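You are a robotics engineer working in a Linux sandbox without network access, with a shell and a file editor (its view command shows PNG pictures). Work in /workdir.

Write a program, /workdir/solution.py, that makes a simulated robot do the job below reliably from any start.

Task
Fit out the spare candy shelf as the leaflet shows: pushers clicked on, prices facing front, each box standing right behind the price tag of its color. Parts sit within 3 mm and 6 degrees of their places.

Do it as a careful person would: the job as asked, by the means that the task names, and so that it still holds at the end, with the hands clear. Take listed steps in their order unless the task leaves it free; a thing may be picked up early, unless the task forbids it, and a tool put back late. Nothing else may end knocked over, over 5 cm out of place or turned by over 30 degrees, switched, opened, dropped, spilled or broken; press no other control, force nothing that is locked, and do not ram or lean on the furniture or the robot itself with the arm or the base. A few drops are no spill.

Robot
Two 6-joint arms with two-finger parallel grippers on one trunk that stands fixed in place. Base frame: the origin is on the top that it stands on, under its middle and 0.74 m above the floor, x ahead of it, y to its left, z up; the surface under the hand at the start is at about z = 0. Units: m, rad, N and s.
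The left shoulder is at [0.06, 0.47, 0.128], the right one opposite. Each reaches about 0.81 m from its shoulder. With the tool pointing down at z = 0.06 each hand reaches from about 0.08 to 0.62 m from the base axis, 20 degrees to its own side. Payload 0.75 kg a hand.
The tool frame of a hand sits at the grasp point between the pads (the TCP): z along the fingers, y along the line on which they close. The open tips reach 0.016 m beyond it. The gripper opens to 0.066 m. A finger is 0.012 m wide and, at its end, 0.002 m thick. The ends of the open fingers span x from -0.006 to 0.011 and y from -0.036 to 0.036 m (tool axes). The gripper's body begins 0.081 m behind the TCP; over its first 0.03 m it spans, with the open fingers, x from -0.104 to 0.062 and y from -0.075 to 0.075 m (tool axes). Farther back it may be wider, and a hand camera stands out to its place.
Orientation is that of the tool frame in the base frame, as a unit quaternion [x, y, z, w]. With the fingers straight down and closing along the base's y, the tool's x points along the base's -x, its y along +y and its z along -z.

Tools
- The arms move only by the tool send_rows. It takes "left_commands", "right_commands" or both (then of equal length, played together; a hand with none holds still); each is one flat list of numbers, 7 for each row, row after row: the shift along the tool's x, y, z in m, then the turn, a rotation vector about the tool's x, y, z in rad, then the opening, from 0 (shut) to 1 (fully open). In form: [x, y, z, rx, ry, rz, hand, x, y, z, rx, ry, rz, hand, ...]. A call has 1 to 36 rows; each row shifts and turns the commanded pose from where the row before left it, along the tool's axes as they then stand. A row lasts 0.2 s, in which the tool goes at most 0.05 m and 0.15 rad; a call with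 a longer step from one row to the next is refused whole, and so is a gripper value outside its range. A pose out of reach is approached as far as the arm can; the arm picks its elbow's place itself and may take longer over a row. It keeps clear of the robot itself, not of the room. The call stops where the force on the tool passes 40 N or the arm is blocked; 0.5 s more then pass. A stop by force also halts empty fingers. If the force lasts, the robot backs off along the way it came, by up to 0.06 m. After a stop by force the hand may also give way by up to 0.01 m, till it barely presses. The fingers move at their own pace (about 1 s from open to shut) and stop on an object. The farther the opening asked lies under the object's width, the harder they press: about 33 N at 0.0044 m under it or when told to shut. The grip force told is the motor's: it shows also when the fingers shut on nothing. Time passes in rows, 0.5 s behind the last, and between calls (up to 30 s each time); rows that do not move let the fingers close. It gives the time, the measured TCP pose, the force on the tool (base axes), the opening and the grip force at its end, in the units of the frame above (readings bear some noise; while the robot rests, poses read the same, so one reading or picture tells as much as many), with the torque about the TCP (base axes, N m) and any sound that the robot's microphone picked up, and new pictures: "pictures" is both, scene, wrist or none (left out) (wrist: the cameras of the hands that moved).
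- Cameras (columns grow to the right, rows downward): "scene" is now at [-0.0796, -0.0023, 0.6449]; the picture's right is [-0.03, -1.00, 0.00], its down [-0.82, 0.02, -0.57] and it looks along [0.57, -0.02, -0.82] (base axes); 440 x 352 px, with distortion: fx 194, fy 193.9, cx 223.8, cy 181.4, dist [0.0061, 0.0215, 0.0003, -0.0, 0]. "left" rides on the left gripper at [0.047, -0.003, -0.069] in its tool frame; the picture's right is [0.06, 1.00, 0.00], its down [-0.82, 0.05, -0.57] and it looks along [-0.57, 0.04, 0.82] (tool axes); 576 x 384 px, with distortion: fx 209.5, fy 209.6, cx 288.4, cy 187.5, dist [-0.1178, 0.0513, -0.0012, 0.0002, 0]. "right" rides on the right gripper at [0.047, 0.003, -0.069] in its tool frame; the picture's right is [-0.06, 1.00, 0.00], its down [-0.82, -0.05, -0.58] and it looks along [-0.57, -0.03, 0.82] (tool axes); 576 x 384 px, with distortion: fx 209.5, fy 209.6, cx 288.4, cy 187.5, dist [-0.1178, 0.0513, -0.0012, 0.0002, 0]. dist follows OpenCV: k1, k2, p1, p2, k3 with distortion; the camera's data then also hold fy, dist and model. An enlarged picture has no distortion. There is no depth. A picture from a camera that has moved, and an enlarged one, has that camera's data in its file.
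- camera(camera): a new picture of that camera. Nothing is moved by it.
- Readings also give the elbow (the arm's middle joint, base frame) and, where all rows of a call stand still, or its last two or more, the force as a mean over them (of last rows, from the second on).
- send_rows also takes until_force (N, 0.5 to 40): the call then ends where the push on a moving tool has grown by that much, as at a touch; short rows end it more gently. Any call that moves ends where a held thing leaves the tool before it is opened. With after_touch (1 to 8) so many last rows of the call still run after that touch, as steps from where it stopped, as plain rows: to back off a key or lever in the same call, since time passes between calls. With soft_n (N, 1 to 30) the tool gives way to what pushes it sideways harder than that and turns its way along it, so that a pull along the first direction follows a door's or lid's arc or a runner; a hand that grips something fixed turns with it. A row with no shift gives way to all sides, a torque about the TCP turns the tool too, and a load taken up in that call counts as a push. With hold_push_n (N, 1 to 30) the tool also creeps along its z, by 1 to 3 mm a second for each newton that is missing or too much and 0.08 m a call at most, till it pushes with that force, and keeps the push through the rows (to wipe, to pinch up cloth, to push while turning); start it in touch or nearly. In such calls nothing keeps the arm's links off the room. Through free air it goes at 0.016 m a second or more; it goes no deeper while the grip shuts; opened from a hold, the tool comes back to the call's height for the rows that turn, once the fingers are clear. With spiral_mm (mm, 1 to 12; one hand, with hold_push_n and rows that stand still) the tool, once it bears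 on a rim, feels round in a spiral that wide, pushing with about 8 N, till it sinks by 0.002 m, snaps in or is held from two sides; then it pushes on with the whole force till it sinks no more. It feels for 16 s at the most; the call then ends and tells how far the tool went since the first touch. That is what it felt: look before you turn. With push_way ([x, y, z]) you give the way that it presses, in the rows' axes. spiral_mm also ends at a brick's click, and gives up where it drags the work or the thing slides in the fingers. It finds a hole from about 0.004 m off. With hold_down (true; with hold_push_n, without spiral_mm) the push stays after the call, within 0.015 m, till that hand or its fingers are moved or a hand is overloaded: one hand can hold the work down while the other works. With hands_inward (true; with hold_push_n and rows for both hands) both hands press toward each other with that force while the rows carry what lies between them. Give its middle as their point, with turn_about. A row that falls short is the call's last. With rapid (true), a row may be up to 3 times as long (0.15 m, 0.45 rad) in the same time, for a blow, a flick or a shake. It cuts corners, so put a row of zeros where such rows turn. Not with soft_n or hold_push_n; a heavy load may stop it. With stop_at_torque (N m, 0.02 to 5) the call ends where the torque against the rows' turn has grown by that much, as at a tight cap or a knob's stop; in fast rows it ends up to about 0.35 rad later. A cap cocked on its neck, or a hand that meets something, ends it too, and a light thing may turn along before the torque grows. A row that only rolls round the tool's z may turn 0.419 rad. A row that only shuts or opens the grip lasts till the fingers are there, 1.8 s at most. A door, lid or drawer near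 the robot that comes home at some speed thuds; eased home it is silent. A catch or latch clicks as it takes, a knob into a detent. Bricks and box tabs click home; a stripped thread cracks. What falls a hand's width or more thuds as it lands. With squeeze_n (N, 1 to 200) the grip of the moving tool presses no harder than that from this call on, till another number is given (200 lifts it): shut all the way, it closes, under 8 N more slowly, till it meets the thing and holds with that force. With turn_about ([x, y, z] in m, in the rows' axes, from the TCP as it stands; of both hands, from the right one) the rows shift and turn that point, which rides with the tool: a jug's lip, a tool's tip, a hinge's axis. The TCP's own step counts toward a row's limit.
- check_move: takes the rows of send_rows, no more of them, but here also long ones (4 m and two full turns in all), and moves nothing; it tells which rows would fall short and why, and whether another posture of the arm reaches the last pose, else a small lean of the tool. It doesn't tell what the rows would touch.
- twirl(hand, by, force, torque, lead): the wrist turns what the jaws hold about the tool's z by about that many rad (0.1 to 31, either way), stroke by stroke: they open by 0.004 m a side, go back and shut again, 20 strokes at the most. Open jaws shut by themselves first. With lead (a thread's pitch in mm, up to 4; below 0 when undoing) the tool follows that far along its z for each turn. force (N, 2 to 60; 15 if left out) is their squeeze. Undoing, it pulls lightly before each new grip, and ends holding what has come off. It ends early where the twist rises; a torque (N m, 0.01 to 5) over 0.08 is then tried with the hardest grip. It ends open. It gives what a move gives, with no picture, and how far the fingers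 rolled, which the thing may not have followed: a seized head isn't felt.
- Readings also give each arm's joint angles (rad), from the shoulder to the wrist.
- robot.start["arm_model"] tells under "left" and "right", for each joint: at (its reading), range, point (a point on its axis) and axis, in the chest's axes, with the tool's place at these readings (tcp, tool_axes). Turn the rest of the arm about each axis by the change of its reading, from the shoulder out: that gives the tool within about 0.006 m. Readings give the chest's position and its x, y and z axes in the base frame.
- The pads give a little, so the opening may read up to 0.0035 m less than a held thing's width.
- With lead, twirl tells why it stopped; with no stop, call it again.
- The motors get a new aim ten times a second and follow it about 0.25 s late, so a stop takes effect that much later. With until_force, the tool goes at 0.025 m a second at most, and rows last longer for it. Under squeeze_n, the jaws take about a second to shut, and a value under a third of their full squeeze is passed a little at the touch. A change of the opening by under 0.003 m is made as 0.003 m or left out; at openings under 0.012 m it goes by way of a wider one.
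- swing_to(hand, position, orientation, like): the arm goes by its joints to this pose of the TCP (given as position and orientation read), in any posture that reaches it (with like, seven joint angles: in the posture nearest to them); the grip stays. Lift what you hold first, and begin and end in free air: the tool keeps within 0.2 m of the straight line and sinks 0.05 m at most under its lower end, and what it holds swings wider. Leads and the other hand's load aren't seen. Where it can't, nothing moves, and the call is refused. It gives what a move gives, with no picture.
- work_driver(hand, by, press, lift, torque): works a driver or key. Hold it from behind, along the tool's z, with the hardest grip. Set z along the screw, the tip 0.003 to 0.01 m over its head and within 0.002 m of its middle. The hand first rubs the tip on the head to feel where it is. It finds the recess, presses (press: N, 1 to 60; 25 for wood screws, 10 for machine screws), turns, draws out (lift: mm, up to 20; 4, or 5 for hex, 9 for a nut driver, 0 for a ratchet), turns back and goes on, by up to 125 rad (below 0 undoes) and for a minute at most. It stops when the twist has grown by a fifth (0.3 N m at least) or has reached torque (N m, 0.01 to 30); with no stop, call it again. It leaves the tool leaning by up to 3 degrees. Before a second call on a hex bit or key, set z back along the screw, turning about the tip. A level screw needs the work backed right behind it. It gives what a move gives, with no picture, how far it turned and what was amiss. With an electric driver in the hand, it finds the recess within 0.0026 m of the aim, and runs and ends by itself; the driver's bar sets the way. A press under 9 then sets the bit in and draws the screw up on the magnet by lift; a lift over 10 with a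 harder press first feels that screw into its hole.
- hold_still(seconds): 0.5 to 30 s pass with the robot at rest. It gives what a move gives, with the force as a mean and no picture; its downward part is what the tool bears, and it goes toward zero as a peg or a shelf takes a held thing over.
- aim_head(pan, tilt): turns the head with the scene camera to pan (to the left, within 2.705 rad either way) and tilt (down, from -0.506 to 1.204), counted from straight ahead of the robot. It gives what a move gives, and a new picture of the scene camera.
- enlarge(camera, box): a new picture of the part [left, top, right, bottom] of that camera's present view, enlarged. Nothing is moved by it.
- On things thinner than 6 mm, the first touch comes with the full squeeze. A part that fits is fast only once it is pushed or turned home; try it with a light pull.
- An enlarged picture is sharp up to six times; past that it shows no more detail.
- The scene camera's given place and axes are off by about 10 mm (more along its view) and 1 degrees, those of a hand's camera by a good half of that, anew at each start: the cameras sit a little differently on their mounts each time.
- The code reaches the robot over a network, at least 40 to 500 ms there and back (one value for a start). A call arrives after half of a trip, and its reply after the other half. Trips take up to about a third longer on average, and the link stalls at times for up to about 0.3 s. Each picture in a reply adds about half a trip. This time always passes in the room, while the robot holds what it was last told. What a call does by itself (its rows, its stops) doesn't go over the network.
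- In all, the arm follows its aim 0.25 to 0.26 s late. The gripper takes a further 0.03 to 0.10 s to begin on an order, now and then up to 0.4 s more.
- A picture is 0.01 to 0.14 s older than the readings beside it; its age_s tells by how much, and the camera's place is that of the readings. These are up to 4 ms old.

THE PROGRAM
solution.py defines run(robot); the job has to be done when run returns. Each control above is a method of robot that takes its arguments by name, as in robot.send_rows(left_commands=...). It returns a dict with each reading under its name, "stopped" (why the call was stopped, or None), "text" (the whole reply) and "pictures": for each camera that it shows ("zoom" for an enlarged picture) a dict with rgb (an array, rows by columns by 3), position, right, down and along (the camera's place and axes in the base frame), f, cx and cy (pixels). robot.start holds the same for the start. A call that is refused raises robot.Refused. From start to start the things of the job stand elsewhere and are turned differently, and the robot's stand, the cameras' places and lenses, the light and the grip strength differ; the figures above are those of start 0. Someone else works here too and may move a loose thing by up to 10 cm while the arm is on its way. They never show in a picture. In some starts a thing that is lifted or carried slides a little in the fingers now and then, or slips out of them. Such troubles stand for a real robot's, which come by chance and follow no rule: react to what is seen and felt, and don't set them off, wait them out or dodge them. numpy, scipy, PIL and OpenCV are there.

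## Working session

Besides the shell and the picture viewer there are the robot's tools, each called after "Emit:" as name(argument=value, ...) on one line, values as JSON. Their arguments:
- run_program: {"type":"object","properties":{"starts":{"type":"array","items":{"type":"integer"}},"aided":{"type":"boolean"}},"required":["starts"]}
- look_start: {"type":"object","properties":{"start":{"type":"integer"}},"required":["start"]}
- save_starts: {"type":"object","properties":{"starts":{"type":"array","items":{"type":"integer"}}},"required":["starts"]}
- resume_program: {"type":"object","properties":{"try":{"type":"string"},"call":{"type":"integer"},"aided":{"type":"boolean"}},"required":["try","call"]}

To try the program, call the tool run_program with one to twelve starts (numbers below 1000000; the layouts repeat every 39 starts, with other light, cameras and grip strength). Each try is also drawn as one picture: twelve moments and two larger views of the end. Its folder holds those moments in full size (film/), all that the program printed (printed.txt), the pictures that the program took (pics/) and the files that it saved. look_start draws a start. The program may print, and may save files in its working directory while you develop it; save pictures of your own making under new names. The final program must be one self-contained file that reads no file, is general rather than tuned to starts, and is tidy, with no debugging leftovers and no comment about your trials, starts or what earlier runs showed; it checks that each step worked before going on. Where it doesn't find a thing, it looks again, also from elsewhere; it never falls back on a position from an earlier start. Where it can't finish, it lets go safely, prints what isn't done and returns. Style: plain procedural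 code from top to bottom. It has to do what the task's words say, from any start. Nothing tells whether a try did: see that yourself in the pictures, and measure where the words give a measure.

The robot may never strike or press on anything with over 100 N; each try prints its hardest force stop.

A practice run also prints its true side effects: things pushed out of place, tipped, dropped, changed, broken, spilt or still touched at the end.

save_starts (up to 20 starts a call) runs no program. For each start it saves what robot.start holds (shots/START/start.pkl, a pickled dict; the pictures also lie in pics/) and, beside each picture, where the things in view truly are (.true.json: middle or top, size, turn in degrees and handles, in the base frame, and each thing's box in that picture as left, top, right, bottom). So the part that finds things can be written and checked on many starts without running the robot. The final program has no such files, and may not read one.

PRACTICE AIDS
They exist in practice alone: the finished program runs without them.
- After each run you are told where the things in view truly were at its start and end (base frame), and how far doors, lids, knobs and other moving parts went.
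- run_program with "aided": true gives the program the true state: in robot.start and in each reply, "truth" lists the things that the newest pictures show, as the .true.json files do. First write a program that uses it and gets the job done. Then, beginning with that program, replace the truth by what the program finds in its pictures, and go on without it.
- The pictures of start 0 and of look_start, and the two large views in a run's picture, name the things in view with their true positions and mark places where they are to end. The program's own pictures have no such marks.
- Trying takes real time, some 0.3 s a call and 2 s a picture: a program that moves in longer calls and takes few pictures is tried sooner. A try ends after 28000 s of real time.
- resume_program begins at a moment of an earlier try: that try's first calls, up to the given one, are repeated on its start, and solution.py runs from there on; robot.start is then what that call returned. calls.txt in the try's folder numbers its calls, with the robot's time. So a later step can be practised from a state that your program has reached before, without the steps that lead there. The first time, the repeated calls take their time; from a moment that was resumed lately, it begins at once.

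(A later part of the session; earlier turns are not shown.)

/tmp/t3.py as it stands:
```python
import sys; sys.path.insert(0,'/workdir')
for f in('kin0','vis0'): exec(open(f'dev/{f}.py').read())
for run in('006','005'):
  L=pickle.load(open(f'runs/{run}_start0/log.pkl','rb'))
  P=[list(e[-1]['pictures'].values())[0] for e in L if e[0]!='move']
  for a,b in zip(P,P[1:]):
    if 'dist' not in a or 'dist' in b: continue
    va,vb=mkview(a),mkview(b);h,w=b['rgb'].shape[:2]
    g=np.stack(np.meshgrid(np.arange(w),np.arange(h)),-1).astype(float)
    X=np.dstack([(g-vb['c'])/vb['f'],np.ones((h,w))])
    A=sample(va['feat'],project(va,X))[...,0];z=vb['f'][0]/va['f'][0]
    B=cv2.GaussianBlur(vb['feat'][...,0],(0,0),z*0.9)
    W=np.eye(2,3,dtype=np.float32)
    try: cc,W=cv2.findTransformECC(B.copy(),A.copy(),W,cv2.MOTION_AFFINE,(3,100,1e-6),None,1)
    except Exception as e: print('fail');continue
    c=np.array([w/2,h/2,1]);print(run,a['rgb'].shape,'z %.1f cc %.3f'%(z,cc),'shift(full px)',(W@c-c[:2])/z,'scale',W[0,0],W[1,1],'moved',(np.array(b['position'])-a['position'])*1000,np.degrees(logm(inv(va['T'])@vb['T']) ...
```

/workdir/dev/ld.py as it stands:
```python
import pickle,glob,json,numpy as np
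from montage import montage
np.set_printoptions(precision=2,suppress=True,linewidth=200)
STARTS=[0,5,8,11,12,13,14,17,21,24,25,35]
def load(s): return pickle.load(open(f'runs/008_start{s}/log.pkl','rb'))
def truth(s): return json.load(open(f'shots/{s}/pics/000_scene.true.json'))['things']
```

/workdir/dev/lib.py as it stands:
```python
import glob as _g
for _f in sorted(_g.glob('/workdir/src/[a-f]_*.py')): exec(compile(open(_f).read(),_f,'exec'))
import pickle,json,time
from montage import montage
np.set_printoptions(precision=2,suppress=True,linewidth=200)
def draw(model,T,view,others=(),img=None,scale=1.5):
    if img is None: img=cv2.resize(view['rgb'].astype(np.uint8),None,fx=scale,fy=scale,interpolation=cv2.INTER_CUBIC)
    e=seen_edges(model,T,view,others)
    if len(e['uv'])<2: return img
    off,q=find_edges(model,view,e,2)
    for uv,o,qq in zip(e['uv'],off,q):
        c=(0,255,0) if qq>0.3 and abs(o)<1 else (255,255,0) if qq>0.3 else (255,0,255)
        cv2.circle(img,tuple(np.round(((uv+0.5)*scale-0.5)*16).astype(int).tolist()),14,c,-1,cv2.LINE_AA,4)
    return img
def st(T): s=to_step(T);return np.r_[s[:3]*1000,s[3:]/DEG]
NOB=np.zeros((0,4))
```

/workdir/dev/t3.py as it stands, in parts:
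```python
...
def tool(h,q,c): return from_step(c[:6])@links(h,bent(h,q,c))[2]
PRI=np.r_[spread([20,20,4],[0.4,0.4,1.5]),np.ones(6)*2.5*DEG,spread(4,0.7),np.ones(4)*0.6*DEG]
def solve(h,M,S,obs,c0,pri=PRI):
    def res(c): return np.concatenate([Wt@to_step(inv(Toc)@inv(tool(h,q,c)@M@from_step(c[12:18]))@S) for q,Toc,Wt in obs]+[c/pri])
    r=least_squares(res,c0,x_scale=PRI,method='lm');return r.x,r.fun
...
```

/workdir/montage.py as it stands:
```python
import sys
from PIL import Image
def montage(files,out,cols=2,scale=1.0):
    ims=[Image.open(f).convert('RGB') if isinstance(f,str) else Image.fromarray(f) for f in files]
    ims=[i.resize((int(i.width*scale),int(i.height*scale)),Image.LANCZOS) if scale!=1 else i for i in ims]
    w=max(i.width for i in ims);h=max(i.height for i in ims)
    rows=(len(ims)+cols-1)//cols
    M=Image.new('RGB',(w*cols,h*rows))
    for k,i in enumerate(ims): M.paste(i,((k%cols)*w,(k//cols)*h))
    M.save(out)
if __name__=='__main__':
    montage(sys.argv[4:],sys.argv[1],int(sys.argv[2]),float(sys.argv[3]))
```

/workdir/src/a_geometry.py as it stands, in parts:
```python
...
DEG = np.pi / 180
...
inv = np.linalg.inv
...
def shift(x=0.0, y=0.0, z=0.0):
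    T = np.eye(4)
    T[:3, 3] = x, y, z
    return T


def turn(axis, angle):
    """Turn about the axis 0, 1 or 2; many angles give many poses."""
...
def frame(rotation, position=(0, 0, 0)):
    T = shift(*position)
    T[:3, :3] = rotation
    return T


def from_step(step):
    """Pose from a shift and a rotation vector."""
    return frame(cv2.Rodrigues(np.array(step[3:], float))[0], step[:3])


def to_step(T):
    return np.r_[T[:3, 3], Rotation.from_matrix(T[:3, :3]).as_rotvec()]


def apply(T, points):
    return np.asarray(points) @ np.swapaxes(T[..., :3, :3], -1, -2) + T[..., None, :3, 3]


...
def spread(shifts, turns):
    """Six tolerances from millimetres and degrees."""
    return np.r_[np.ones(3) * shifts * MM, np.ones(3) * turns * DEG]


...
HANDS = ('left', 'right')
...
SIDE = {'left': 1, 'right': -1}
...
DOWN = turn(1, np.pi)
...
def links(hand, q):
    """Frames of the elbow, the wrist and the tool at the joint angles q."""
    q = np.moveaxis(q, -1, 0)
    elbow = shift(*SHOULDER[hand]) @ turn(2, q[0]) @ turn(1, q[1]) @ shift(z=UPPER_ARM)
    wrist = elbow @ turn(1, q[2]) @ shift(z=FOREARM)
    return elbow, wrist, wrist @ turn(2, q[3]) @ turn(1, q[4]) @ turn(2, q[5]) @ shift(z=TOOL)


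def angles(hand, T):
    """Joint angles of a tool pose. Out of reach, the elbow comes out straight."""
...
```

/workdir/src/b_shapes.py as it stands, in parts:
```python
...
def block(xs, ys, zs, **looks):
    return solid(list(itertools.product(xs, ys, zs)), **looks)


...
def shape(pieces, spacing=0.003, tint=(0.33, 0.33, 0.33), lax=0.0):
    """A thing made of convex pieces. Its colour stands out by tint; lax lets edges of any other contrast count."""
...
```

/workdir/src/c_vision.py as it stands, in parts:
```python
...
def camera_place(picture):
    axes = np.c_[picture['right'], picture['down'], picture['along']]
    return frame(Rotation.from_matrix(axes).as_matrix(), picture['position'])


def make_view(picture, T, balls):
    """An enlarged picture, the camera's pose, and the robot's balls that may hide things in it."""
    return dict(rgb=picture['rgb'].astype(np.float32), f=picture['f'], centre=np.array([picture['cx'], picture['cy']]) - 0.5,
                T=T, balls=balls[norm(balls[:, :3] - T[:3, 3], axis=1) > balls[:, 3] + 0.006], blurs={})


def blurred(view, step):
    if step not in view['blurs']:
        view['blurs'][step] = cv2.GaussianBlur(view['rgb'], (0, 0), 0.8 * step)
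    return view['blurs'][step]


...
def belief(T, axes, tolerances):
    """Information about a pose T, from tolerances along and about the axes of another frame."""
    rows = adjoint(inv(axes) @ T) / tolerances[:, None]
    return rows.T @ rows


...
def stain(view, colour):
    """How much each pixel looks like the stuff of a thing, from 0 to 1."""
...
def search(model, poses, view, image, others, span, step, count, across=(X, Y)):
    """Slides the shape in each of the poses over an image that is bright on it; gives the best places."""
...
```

```bash
cd /workdir && cat > dev/t4.py <<'E'
__name__='x';exec(open('dev/t3.py').read())
ALL=pickle.load(open('cal.pkl','rb'))
C=np.array([v[3] for v in ALL.values()]);U=np.r_[spread(1,1),np.ones(6)*DEG,spread(1,1),np.ones(4)*DEG]
print('mean',(C/U).mean(0));print('std ',(C/U).std(0))
for k in list(ALL)[:6]: print(k,ALL[k][3]/U)
def post(h,M,S,obs,c):
    def res(c): return np.concatenate([Wt@to_step(inv(Toc)@inv(tool(h,q,c)@M@from_step(c[12:18]))@S) for q,Toc,Wt in obs]+[c/PRI])
    J=np.stack([(res(c+d*1e-6)-res(c))/1e-6 for d in np.eye(22)],1);return inv(J.T@J)
for k in list(ALL)[:2]:
    h=k[1];M,S,obs,c=ALL[k];P=post(h,M,S,obs,c);print('post',np.sqrt(np.diag(P))/U)
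    for T in(shift(0.3,0.3*SIDE[h],0.05)@DOWN,shift(0.3,0,0.15)@turn(0,-SIDE[h]*0.8)@DOWN@turn(2,1.57)):
        q=angles(h,T);J=np.stack([to_step(inv(tool(h,q,c))@tool(h,q,c+d*1e-6))/1e-6 for d in np.eye(22)],1)
        print('  tcp sd',np.sqrt(np.diag(J@P@J.T))/spread(1,1))
for name,mask in(('full',[]),('nosag',[18,19,20,21]),('nobase',[2,3,4])):
    pri=PRI.copy();pri[mask]=1e-6;E=[];chi=[]
    for k in list(ALL)[:10]:
        h=k[1];M,S,obs,c=ALL[k]
        c1,f=solve(h,M,S,obs,c,pri);chi.append((f**2).sum())
        for i in(1,4,len(obs)-1):
            c1,f=solve(h,M,S,obs[:i]+obs[i+1:],c,pri);q,Toc,Wt=obs[i]
            E.append(st(inv(Toc)@inv(tool(h,q,c1)@M@from_step(c1[12:18]))@S))
    print(name,np.mean(chi),np.sqrt((np.array(E)**2).mean(0)))
E
python3 dev/t4.py
```

```text
mean [ 1.87  1.99 -0.49 -0.07  0.07  0.04 -0.13  0.04 -0.21  0.44 -0.4  -0.16 -0.4   0.69 -0.91 -0.05 -0.06 -0.04 -0.05  0.06 -0.16 -0.06]
std  [8.6  9.97 1.83 0.2  0.27 0.38 0.59 0.29 0.26 2.07 1.31 2.6  1.97 2.94 6.72 0.26 0.26 0.33 0.11 0.2  0.18 0.13]
(0, 'left') [ 2.57 11.33 -0.04 -0.23  0.4   0.3   0.97  0.02 -0.54 -1.35 -0.09 -1.01 -1.89 -2.67 14.99  0.18 -0.44 -0.34 -0.04 -0.03 -0.19 -0.06]
(0, 'right') [15.55  4.64  1.11  0.14 -0.32  0.46 -0.8   0.39 -0.18  4.41  0.1   2.08  2.12  4.34 -6.87  0.31  0.1   0.21 -0.11  0.17 -0.2   0.04]
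(5, 'left') [-14.03  10.63   0.34  -0.3    0.09   0.62  -0.23  -0.34  -0.04  -0.33   0.53  -3.57   0.59  -2.6    7.71   0.1    0.53   0.01   0.22  -0.1    0.22  -0.  ]
(5, 'right') [-9.94  8.97 -1.32 -0.1   0.53 -0.51 -0.31 -0.15 -0.61  3.25  1.5  -1.09 -2.91  0.03 -9.32 -0.06  0.11  0.07 -0.18  0.08 -0.56 -0.4 ]
(8, 'left') [-4.48 -7.82 -1.94  0.22 -0.38 -0.08 -0.72  0.27 -0.11  1.06 -1.68  2.48  2.43  0.7   6.5  -0.36 -0.03  0.15 -0.05  0.32 -0.09 -0.14]
(8, 'right') [-5.63 -6.42 -1.02  0.03 -0.21 -0.11  0.53  0.08  0.1  -2.31 -0.66  0.9  -2.19 -2.44 -2.37  0.05 -0.18  0.03  0.02  0.12 -0.12 -0.04]
post [9.34 1.4  2.05 0.21 0.16 1.14 1.14 0.27 0.25 0.03 0.06 0.68 0.5  0.38 0.56 0.03 0.39 0.55 0.05 0.2  0.15 0.09]
  tcp sd [0.68 0.31 0.52 0.08 0.09 0.67]
  tcp sd [0.16 0.13 0.66 0.05 0.04 0.67]
post [9.32 1.63 1.81 0.18 0.16 1.14 1.14 0.27 0.16 0.03 0.07 0.67 0.58 0.33 0.51 0.03 0.38 0.55 0.07 0.18 0.15 0.09]
  tcp sd [0.44 0.34 0.49 0.07 0.06 0.67]
  tcp sd [0.19 0.33 0.55 0.06 0.05 0.67]
full 54.67301348302529 [0.25 0.33 0.28 0.06 0.08 0.05]
nosag 67.9223415727059 [0.23 0.26 0.21 0.06 0.07 0.04]
nobase 92.92153833047868 [0.3  0.4  0.4  0.07 0.18 0.08]
```

```bash
cd /workdir && cat > dev/t5.py <<'E'
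exec(open('dev/lib.py').read());exec(open('dev/ld.py').read())
def reading(r,h): return frame(Rotation.from_quat(r[h+'_orientation']).as_matrix(),r[h+'_position'])
OFF=np.arctan2(.06,.3)
def jr(r,h):
    j=np.array(r[h+'_joint angles'])[[0,1,3,4,5,6]];s=-SIDE[h];return j*[s,1,1,s,1,s]+[0,OFF,-OFF,0,0,0]
A=[];B=[];P=[];Q=[]
for s in STARTS:
    L,start=load(s)
    for h in HANDS:
        O=[(p,r) for tag,cam,p,r in L if cam==h]
        Ms=np.array([to_step(inv(reading(r,h))@camera_place(p)) for p,r in O]);M=from_step(Ms.mean(0));Q.append(Ms-Ms.mean(0))
        for p,r in O:
            q=angles(h,camera_place(p)@inv(M));A.append(angles(h,reading(r,h))-q);B.append(jr(r,h)-q);P.append(links(h,jr(r,h))[2][:3,3]-r[h+'_position'])
for n,x in(('ik-pic',A),('joints-pic',B),('fk(j)-pos',P),('mount',np.concatenate(Q))): x=np.array(x)*1000;print(n,x.mean(0),x.std(0))
print([k for k in start if k!='pictures'])
print({k:v for k,v in start['pictures']['left'].items() if k!='rgb'})
E
python3 dev/t5.py
```

```text
ik-pic [-0.    0.02 -0.03 -0.11  0.09  0.11] [0.77 0.74 1.23 2.92 1.72 2.96]
joints-pic [ 0.06  1.73 -1.72 -0.23  0.53  0.33] [0.85 0.82 0.97 2.51 1.36 2.63]
fk(j)-pos [ 0.22  0.   -0.16] [0.27 0.41 0.36]
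mount [ 0. -0. -0. -0.  0. -0.] [0.16 0.17 0.15 1.31 1.43 0.89]
['stopped', 'text', 'clock', 'left_position', 'left_orientation', 'left_wrist_force', 'left_torque', 'left_grip_width', 'left_gripper_force', 'left_joint angles', 'left_elbow', 'right_position', 'right_orientation', 'right_wrist_force', 'right_torque', 'right_grip_width', 'right_gripper_force', 'right_joint angles', 'right_elbow', 'chest position', 'chest axes', 'head pan, tilt', 'truth', 'arm_model']
{'position': array([0.33, 0.18, 0.29]), 'right': array([-0.06,  1.  ,  0.02]), 'down': array([0.83, 0.04, 0.56]), 'along': array([ 0.56,  0.05, -0.83]), 'f': 209.5, 'cx': 288.4, 'cy': 187.5, 'fy': 209.6, 'dist': array([-0.12,  0.05, -0.  ,  0.  ,  0.  ]), 'model': 'radial', 'age_s': 0.044}
```

```bash
cd /workdir && cat > dev/t6.py <<'E'
exec(open('dev/lib.py').read());exec(open('dev/ld.py').read())
SC=pickle.load(open('scene.pkl','rb'))
# leaflet board in the shelf frame
ims=[]
for s in STARTS:
    L,start=load(s);p={x[0]:x[2] for x in L if x[1]=='scene'};v=make_view(p['leaflet'],SC[s]['cam'],NOB);S=SC[s]['S']
    lean=20*DEG
    M=shape([block((0,2),(-210,210),(0,280),sign=0)],0.008)
    T0=S@shift(0.146,0.299,0)@turn(1,lean)
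    C=search(M,[T0],v,np.log(blurred(v,1)[...,2]+20),(),0.03,0.004,1)
    T,sh,I=fit(M,C[0],[v],(),belief(T0,S,spread([20,20,1],[0.3,6,1])),(25,20,15,10,8,6,4,3,2))
    print(s,'%.2f'%sh,st(inv(S)@T),apply(inv(S)@T,[[0,0,0.28]]))
    ims.append(draw(M,T,v,scale=1.2))
ims=ims[:3]
for s in (0,24,25):
    L,start=load(s);p={x[0]:x[2] for x in L if x[1]=='scene'}
    for tag in('ltray','rtray'):
        v=make_view(p[tag],SC[s]['cam'],NOB)
        w,r,g,y=(stain(v,c)[...,None] for c in('white','red','green','yellow'))
        ims.append(cv2.resize((v['rgb']*0.25+190*(w+r*[1,0,0]+g*[0,1,0]+y*[1,1,0])).clip(0,255).astype(np.uint8),None,fx=1.2,fy=1.2))
montage(ims,'m1.png',3,0.9)
E
python3 dev/t6.py
```

```text
0 0.67 [158.51 299.9  -13.43  -0.06  24.85  -0.02] [[0.28 0.3  0.24]]
5 0.59 [143.73 328.49   3.56  -0.36  17.2   -0.43] [[0.23 0.33 0.27]]
8 0.44 [141.96 327.65   6.15   0.39  19.08   0.53] [[0.23 0.33 0.27]]
11 0.67 [156.81 300.73 -12.32   0.14  25.34   0.25] [[0.28 0.3  0.24]]
12 0.72 [154.78 300.13 -11.61   0.05  25.15   0.2 ] [[0.27 0.3  0.24]]
13 0.57 [151.03 287.99  -4.91  -0.37  20.7   -0.3 ] [[0.25 0.29 0.26]]
14 0.60 [132.53 317.64  10.96   0.08  16.14   0.31] [[0.21 0.32 0.28]]
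17 0.63 [140.19 273.35   7.99   0.14  17.54   0.29] [[0.22 0.27 0.27]]
21 0.54 [140.35 268.29   8.52   0.61  18.75   0.8 ] [[0.23 0.27 0.27]]
24 0.52 [139.37 276.88   9.3    0.48  18.15   0.83] [[0.23 0.28 0.28]]
25 0.53 [141.7  323.37   6.12  -0.31  16.19  -0.48] [[0.22 0.32 0.28]]
35 0.65 [156.76 300.02 -12.45   0.02  25.05   0.14] [[0.28 0.3  0.24]]
```

View /workdir/m1.png

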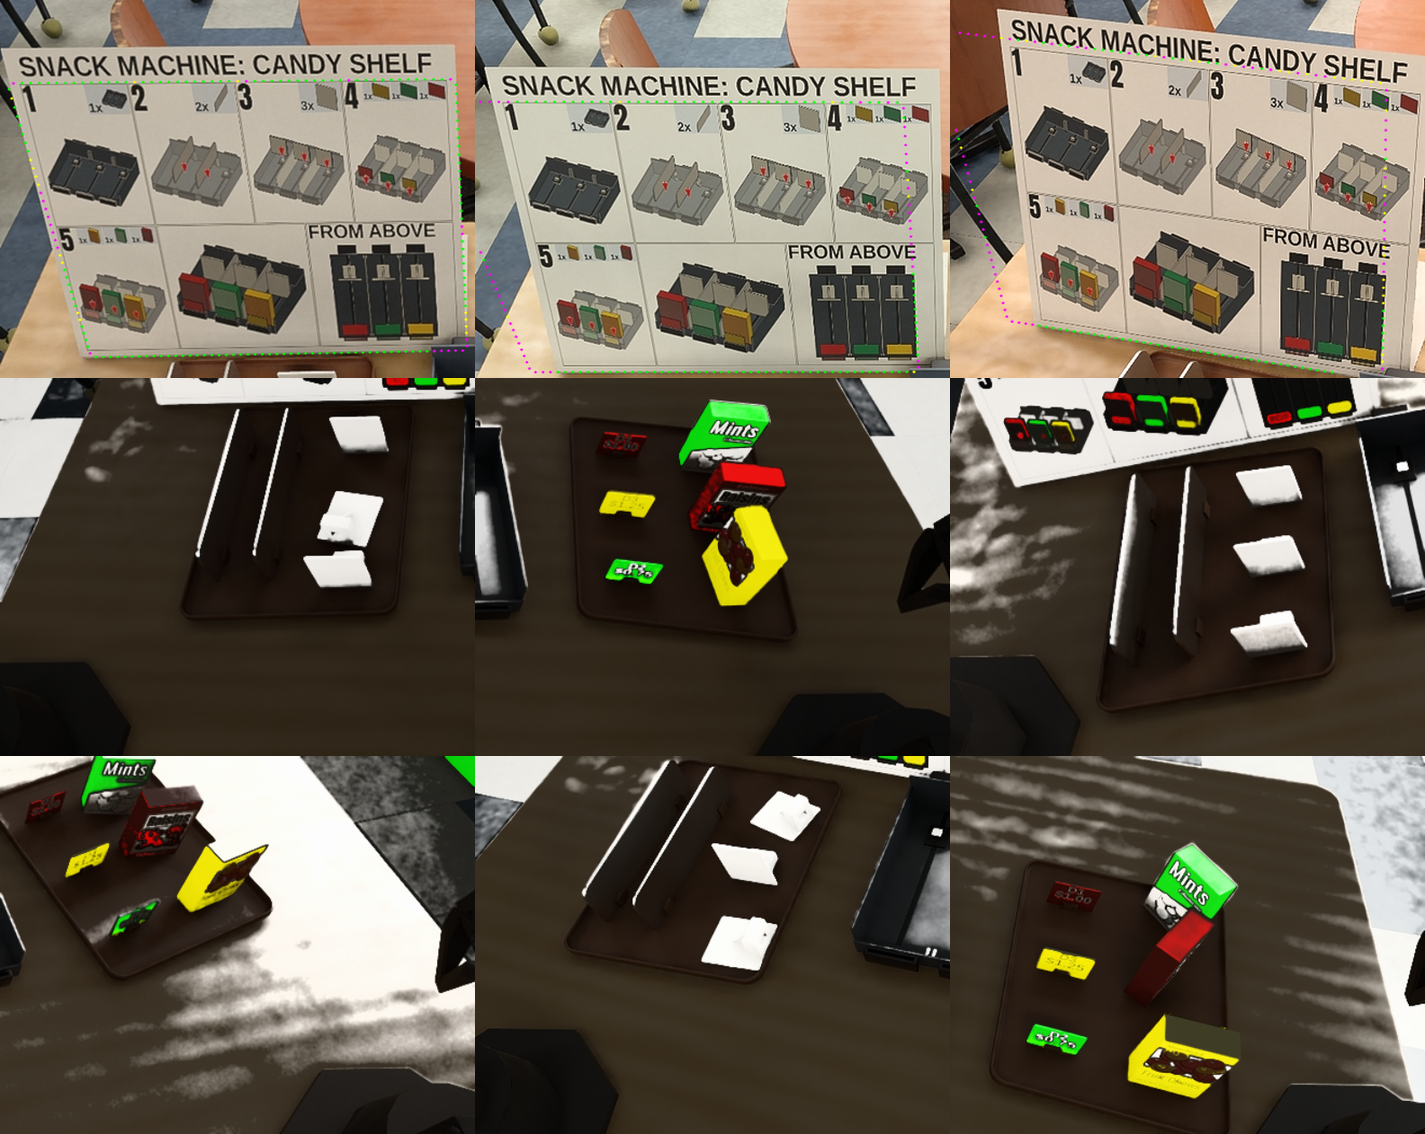

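```bash
cd /workdir && ls -la . src dev && cat src/a_geometry.py && cat src/b_shapes.py
```

```text
.:
total 25812
drwxr-xr-x  8 agent agent     4096 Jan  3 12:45 .
drwxr-xr-x 22 root  root      4096 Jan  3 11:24 ..
-rw-r--r--  1 agent agent 18234632 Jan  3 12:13 ba.pkl
-rw-r--r--  1 agent agent     3198 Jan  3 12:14 ba2.pkl
-rw-r--r--  1 agent agent     3229 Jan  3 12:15 ba3.pkl
-rw-r--r--  1 agent agent     3229 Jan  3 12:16 ba4.pkl
-rw-r--r--  1 agent agent     1490 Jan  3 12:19 ba5.pkl
-rw-r--r--  1 agent agent   115967 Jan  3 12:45 cal.pkl
drwxr-xr-x  2 agent agent     4096 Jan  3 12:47 dev
-rw-r--r--  1 agent agent  1830443 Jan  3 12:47 m1.png
-rw-r--r--  1 agent agent  1946811 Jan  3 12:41 m2.png
-rw-r--r--  1 agent agent  2199118 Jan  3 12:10 m3.png
-rw-r--r--  1 agent agent  2025790 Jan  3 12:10 m4.png
-rw-r--r--  1 agent agent      595 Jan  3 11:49 montage.py
drwxr-xr-x  2 agent agent     4096 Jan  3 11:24 pics
drwxr-xr-x 20 agent agent     4096 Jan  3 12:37 runs
-rw-r--r--  1 agent agent     6035 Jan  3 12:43 scene.pkl
drwxr-xr-x 41 agent agent     4096 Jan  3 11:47 shots
-rw-r--r--  1 agent agent     6661 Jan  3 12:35 solution.py
drwxr-xr-x  2 agent agent     4096 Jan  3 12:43 src
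drwxr-xr-x  3 agent agent     4096 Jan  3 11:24 start0

dev:
total 88
drwxr-xr-x 2 agent agent 4096 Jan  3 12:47 .
drwxr-xr-x 8 agent agent 4096 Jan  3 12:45 ..
-rw-r--r-- 1 agent agent 1150 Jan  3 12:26 a1.py
-rw-r--r-- 1 agent agent  359 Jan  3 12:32 a2.py
-rw-r--r-- 1 agent agent 1265 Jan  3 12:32 a3.py
-rw-r--r-- 1 agent agent 1976 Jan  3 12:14 ba.py
-rw-r--r-- 1 agent agent 1854 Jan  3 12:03 e2.py
-rw-r--r-- 1 agent agent 2854 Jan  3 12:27 e3.py
-rw-r--r-- 1 agent agent 3201 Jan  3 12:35 e4.py
-rw-r--r-- 1 agent agent 1795 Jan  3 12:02 kin0.py
-rw-r--r-- 1 agent agent  326 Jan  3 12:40 ld.py
-rw-r--r-- 1 agent agent  834 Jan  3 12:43 lib.py
-rw-r--r-- 1 agent agent 2730 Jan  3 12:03 mv0.py
-rw-r--r-- 1 agent agent 1998 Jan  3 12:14 shelf0.py
-rw-r--r-- 1 agent agent 1447 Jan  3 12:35 t1.py
-rw-r--r-- 1 agent agent 1313 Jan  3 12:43 t2.py
-rw-r--r-- 1 agent agent 2109 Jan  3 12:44 t3.py
-rw-r--r-- 1 agent agent 1398 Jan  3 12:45 t4.py
-rw-r--r-- 1 agent agent  982 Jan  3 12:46 t5.py
-rw-r--r-- 1 agent agent 1080 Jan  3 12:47 t6.py
-rw-r--r-- 1 agent agent 7603 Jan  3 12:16 vis0.py

src:
total 32
drwxr-xr-x 2 agent agent  4096 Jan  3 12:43 .
drwxr-xr-x 8 agent agent  4096 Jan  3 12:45 ..
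-rw-r--r-- 1 agent agent  3497 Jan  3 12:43 a_geometry.py
-rw-r--r-- 1 agent agent  7566 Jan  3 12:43 b_shapes.py
-rw-r--r-- 1 agent agent 10773 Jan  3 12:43 c_vision.py
"""Fits out the spare candy shelf: dividers, pushers, price tags and boxes, in the leaflet's order.

Poses are 4 x 4 matrices in a world frame that lies on the table, close to the robot's base frame.
"""
import itertools

import cv2
import numpy as np
from scipy.optimize import least_squares
from scipy.spatial import ConvexHull
from scipy.spatial.transform import Rotation

MM = 0.001
DEG = np.pi / 180
X, Y, Z = np.eye(3)
inv = np.linalg.inv
norm = np.linalg.norm


# ---------------------------------------------------------------- poses

def shift(x=0.0, y=0.0, z=0.0):
    T = np.eye(4)
    T[:3, 3] = x, y, z
    return T


def turn(axis, angle):
    """Turn about the axis 0, 1 or 2; many angles give many poses."""
    i, j = (axis + 1) % 3, (axis + 2) % 3
    T = np.tile(np.eye(4), np.shape(angle) + (1, 1))
    T[..., i, i] = T[..., j, j] = np.cos(angle)
    T[..., j, i] = np.sin(angle)
    T[..., i, j] = -np.sin(angle)
    return T


def frame(rotation, position=(0, 0, 0)):
    T = shift(*position)
    T[:3, :3] = rotation
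    return T


def from_step(step):
    """Pose from a shift and a rotation vector."""
    return frame(cv2.Rodrigues(np.array(step[3:], float))[0], step[:3])


def to_step(T):
    return np.r_[T[:3, 3], Rotation.from_matrix(T[:3, :3]).as_rotvec()]


def apply(T, points):
    return np.asarray(points) @ np.swapaxes(T[..., :3, :3], -1, -2) + T[..., None, :3, 3]


def unit(v):
    return v / np.maximum(norm(v, axis=-1, keepdims=True), 1e-12)


def spread(shifts, turns):
    """Six tolerances from millimetres and degrees."""
    return np.r_[np.ones(3) * shifts * MM, np.ones(3) * turns * DEG]


def adjoint(T):
    """Carries a small step from the frame T to the frame that T is given in."""
    R = T[:3, :3]
    return np.block([[R, np.cross(T[:3, 3], R.T).T], [np.zeros((3, 3)), R]])


# ---------------------------------------------------------------- arm kinematics

HANDS = ('left', 'right')
OTHER = {'left': 'right', 'right': 'left'}
SIDE = {'left': 1, 'right': -1}
SHOULDER = {hand: np.array([0.06, 0.47 * SIDE[hand], 0.128]) for hand in HANDS}
UPPER_ARM, FOREARM, TOOL = 0.30594, 0.3, 0.1998
JOINT_LOW = np.array([-2.9, -1.55, 0.3, -2.95, 0.25, -2.95])
JOINT_HIGH = np.array([2.9, 1.38, 2.8, 2.95, 2.14, 2.95])
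DOWN = turn(1, np.pi)
OPENING = 0.066


def links(hand, q):
    """Frames of the elbow, the wrist and the tool at the joint angles q."""
    q = np.moveaxis(q, -1, 0)
    elbow = shift(*SHOULDER[hand]) @ turn(2, q[0]) @ turn(1, q[1]) @ shift(z=UPPER_ARM)
    wrist = elbow @ turn(1, q[2]) @ shift(z=FOREARM)
    return elbow, wrist, wrist @ turn(2, q[3]) @ turn(1, q[4]) @ turn(2, q[5]) @ shift(z=TOOL)


def angles(hand, T):
    """Joint angles of a tool pose. Out of reach, the elbow comes out straight."""
    w = np.moveaxis(T[..., :3, 3] - T[..., :3, 2] * TOOL - SHOULDER[hand], -1, 0)
    bend = np.arccos(np.clip(((w * w).sum(0) - UPPER_ARM ** 2 - FOREARM ** 2) / (2 * UPPER_ARM * FOREARM), -1, 1))
    waist = np.arctan2(w[1], w[0])
    lean = np.arctan2(np.hypot(w[0], w[1]), w[2]) - np.arctan2(FOREARM * np.sin(bend), UPPER_ARM + FOREARM * np.cos(bend))
    M = turn(1, -lean - bend) @ turn(2, -waist) @ T
    return np.stack([waist, lean, bend, np.arctan2(M[..., 1, 2], M[..., 0, 2]), np.arccos(np.clip(M[..., 2, 2], -1, 1)),
                     np.arctan2(M[..., 2, 1], -M[..., 2, 0])], -1)


def joint_room(q):
    """Distance to the nearest joint limit."""
    return np.minimum(q - JOINT_LOW, JOINT_HIGH - q).min(-1)


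# ---------------------------------------------------------------- shapes of the things (millimetres)

FACES = 10


def solid(points, edges='outline', rounding=0.5, sign=1, weight=1.0, opaque=True):
    """A convex piece. Its edges show as 'outline', 'all', 'top' or 'none'; sign -1 is darker than its ground."""
    points = np.array(points, float) * MM
    planes = ConvexHull(points).equations
    planes = planes[np.unique(np.round(planes, 5) + 0.0, axis=0, return_index=True)[1]]
    return dict(points=points, planes=planes, edges=edges, rounding=rounding * MM, sign=sign, weight=weight, opaque=opaque)


def block(xs, ys, zs, **looks):
    return solid(list(itertools.product(xs, ys, zs)), **looks)


def prism(outline, ys, **looks):
    return solid([(x, y, z) for x, z in outline for y in ys], **looks)


def edge_samples(piece, spacing):
    """Rows of place, direction, both face normals and the looks, along the edges of a piece."""
    rows = []
    for a, b in itertools.combinations(piece['planes'][np.argsort(-piece['planes'][:, 2])], 2):
        ends = piece['points'][(abs(piece['points'] @ np.c_[a[:3], b[:3]] + [a[3], b[3]]) < 1e-6).all(1)]
        if len(ends) < 2 or (piece['edges'] == 'top' and a[2] < 0.5):
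            continue
        length = norm(ends[1] - ends[0])
        if length < 0.0025 or a[:3] @ b[:3] > 0.9:
            continue
        count = max(2, int(length / spacing + 0.4))
        margin = min(0.25, (piece['rounding'] + 0.0005) / length)
        inset = piece['rounding'] * (a[:3] + b[:3]) / (1 + a[:3] @ b[:3])
        for share in margin + (1 - 2 * margin) * (np.arange(count) + 0.5) / count:
            rows.append([*(ends[0] + (ends[1] - ends[0]) * share - inset), *unit(ends[1] - ends[0]), *a[:3], *b[:3],
                         piece['rounding'], piece['sign'], piece['weight'], piece['edges'] != 'outline', piece['edges'] == 'top'])
    return rows


def shape(pieces, spacing=0.003, tint=(0.33, 0.33, 0.33), lax=0.0):
    """A thing made of convex pieces. Its colour stands out by tint; lax lets edges of any other contrast count."""
    rows = np.array([row for piece in pieces if piece['edges'] != 'none' for row in edge_samples(piece, spacing)])
    opaque = [piece for piece in pieces if piece['opaque']]
    corners = np.concatenate([piece['points'] for piece in opaque])
    return dict(points=rows[:, :3], along=rows[:, 3:6], upper=rows[:, 6:9], lower=rows[:, 9:12], rounding=rows[:, 12],
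                sign=rows[:, 13], weight=rows[:, 14], creased=rows[:, 15] > 0, top=rows[:, 16] > 0,
                planes=np.array([np.resize(piece['planes'], (FACES, 4)) for piece in opaque]),
                pieces=[piece['points'] for piece in opaque], corners=corners,
                middle=(corners.min(0) + corners.max(0)) / 2, tint=np.array(tint, np.float32), lax=lax)


LANES = (81, 0, -81)
GUIDES = (40.5, -40.5)
FLOOR, STUD_X, PAD_TOP, STUD_TOP, HOLDER_X, HOLDER_TOP, REAR_GUIDE_TOP = 5, 60, 8.8, 16, -107.5, 20, 39.6


def shelf_shape():
    """x points to the back wall, y to the left; the origin lies under the middle of the floor."""
    wall = dict(rounding=0.6, sign=0, weight=0.5)
    pieces = [block((-103, 103), (-123, 123), (0.3, FLOOR), edges='none'),
              block((100, 103), (-123, 123), (0.3, 59.7), **wall), block((-103, -100), (-123, 123), (0.3, 21.8), **wall)]
    for side in (1, -1):
        pieces.append(prism([(-103, 0.3), (103, 0.3), (103, 43.5), (-98.2, 43.5), (-103, 21.8)], (120 * side, 123 * side), **wall))
        for y in GUIDES:
            post = (y + 1.8 * side, y + 5 * side)
            pieces.append(block((92, 100), post, (FLOOR, REAR_GUIDE_TOP), edges='top', rounding=0.6))
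            pieces.append(block((-100, -92), post, (FLOOR, 21.8), edges='top', rounding=0.6))
    for y in LANES:
        pieces += [block((-88, 100), (y - 3, y + 3), (FLOOR - 1, FLOOR), edges='top', rounding=0, sign=-1, opaque=False),
                   block((STUD_X - 15, STUD_X + 15), (y - 13, y + 13), (FLOOR, PAD_TOP), rounding=0.8, sign=-1),
                   block((STUD_X - 6.1, STUD_X + 6.1), (y - 6.1, y + 6.1), (PAD_TOP, 15.8), edges='top', rounding=1),
                   block((-111.9, -103), (y - 28.8, y + 28.8), (0, 19.8), rounding=0.8, sign=-1),
                   block((HOLDER_X - 1.9, HOLDER_X + 1.9), (y - 25.5, y + 25.5), (19, 20.1), edges='top', rounding=0, sign=-1,
                         opaque=False),
                   block((103, 123.6), (y - 21.8, y + 21.8), (6.5, 49.6), rounding=2.5, sign=-1, weight=0.5)]
    return shape(pieces)


TINTS = {'red': (0.6, -0.9, 0.0), 'green': (-0.7, 0.7, 0.0), 'yellow': (0.0, 0.7, -0.7)}
SHELF = shelf_shape()
LEAFLET = shape([prism([(-96, 0), (96, 0), (20, 262), (16, 265)], (-210, 210), sign=0)], 0.01)
DIVIDER = shape([prism([(-99.5, 4), (-95.5, 0), (95.5, 0), (99.5, 4), (99.5, 53), (94.5, 58), (-94.5, 58), (-99.5, 53)], (-1.5, 1.5),
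                       sign=0, weight=0.5),
                 block((-93, 93), (-1.5, 1.5), (57, 58), edges='top', opaque=False)])
PUSHER = shape([block((-20, -16.25), (-28, 28), (0, 64), rounding=1),
                block((-16.25, 17), (-15, 15), (0, 14), edges='all', rounding=1),
                prism([(-16.25, 14), (12, 14), (-16.25, 40)], (-2, 2), edges='all')], 0.002, tint=(0.1, 0.3, 0.6), lax=0.4)
TAGS = {colour: shape([block((-1.5, 1.5), (-25, 25), (0, 38))], 0.002, tint, 0.15) for colour, tint in TINTS.items()}
BOXES = {colour: shape([block((-13, 13), (-31, 31), (0, 92), edges='all')], 0.003, tint, 0.3) for colour, tint in TINTS.items()}


def plane_distance(planes, points):
    """Distance of each point from the nearest piece, below zero inside it."""
    flat = planes.reshape(-1, 4).astype(np.float32)
    heights = flat[:, :3] @ points.reshape(-1, 3).T.astype(np.float32) + flat[:, 3:]
    return heights.reshape(len(planes), FACES, -1).max(1).min(0).reshape(points.shape[:-1])


# ---------------------------------------------------------------- the robot as a set of balls (x, y, z, radius)

TIP = 0.016
PALM = np.array([(x, y, -86, 19) for x in (-6, 6) for y in range(-60, 61, 20)]
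                + [(30, 0, -86, 14), (50, 0, -80, 15), (-45, 0, -118, 22), (-70, 0, -116, 29), (-88, 0, -108, 29)]
                + [(0, 0, z, 36) for z in (-120, -145, -170, -198)]) * MM
FINGER_BALLS = 78


def hand_balls(width):
    """The gripper in its tool frame, fingers first."""
    back = np.array([1.5, 4, 7, 10.5, 14.5, 19, 24.5, 31, 39, 48, 58, 68, 80]) * MM
    radius = np.clip(0.0008 + 0.195 * back, 0.0015, 0.0105)
    reach = np.minimum(0.006 + 0.36 * back, 0.029) - radius
    fingers = [np.c_[0.002 + rib * reach, side * (width / 2 + 0.085 * back + radius), TIP - back, radius]
               for side in (1, -1) for rib in (-1, 0, 1)]
    return np.concatenate(fingers + [PALM])


def moved(T, balls):
    centres = apply(T, balls[:, :3])
    return np.concatenate([centres, np.broadcast_to(balls[:, 3:], centres.shape[:-1] + (1,))], -1)


def arm_balls(hand, q):
    elbow, wrist, _ = links(hand, q)
    upper = np.array([(-0.03, 0, -back, 0.048) for back in (0, 0.05, 0.1, 0.15, 0.2, 0.25)])
    fore = np.array([(0, 0, -back, 0.04) for back in (0.03, 0.07, 0.11, 0.15, 0.19, 0.23, 0.27)])
    return np.concatenate([moved(elbow, upper), moved(wrist, fore)], -2)


def ball_gap(a, b):
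    """Least gap between two sets of balls; a may hold many sets."""
    squares = (a[..., :3] ** 2).sum(-1)[..., None] + (b[:, :3] ** 2).sum(-1) - 2 * a[..., :3] @ b[:, :3].T
    return (np.sqrt(np.maximum(squares, 0)) - a[..., 3:] - b[:, 3]).min((-1, -2))
```

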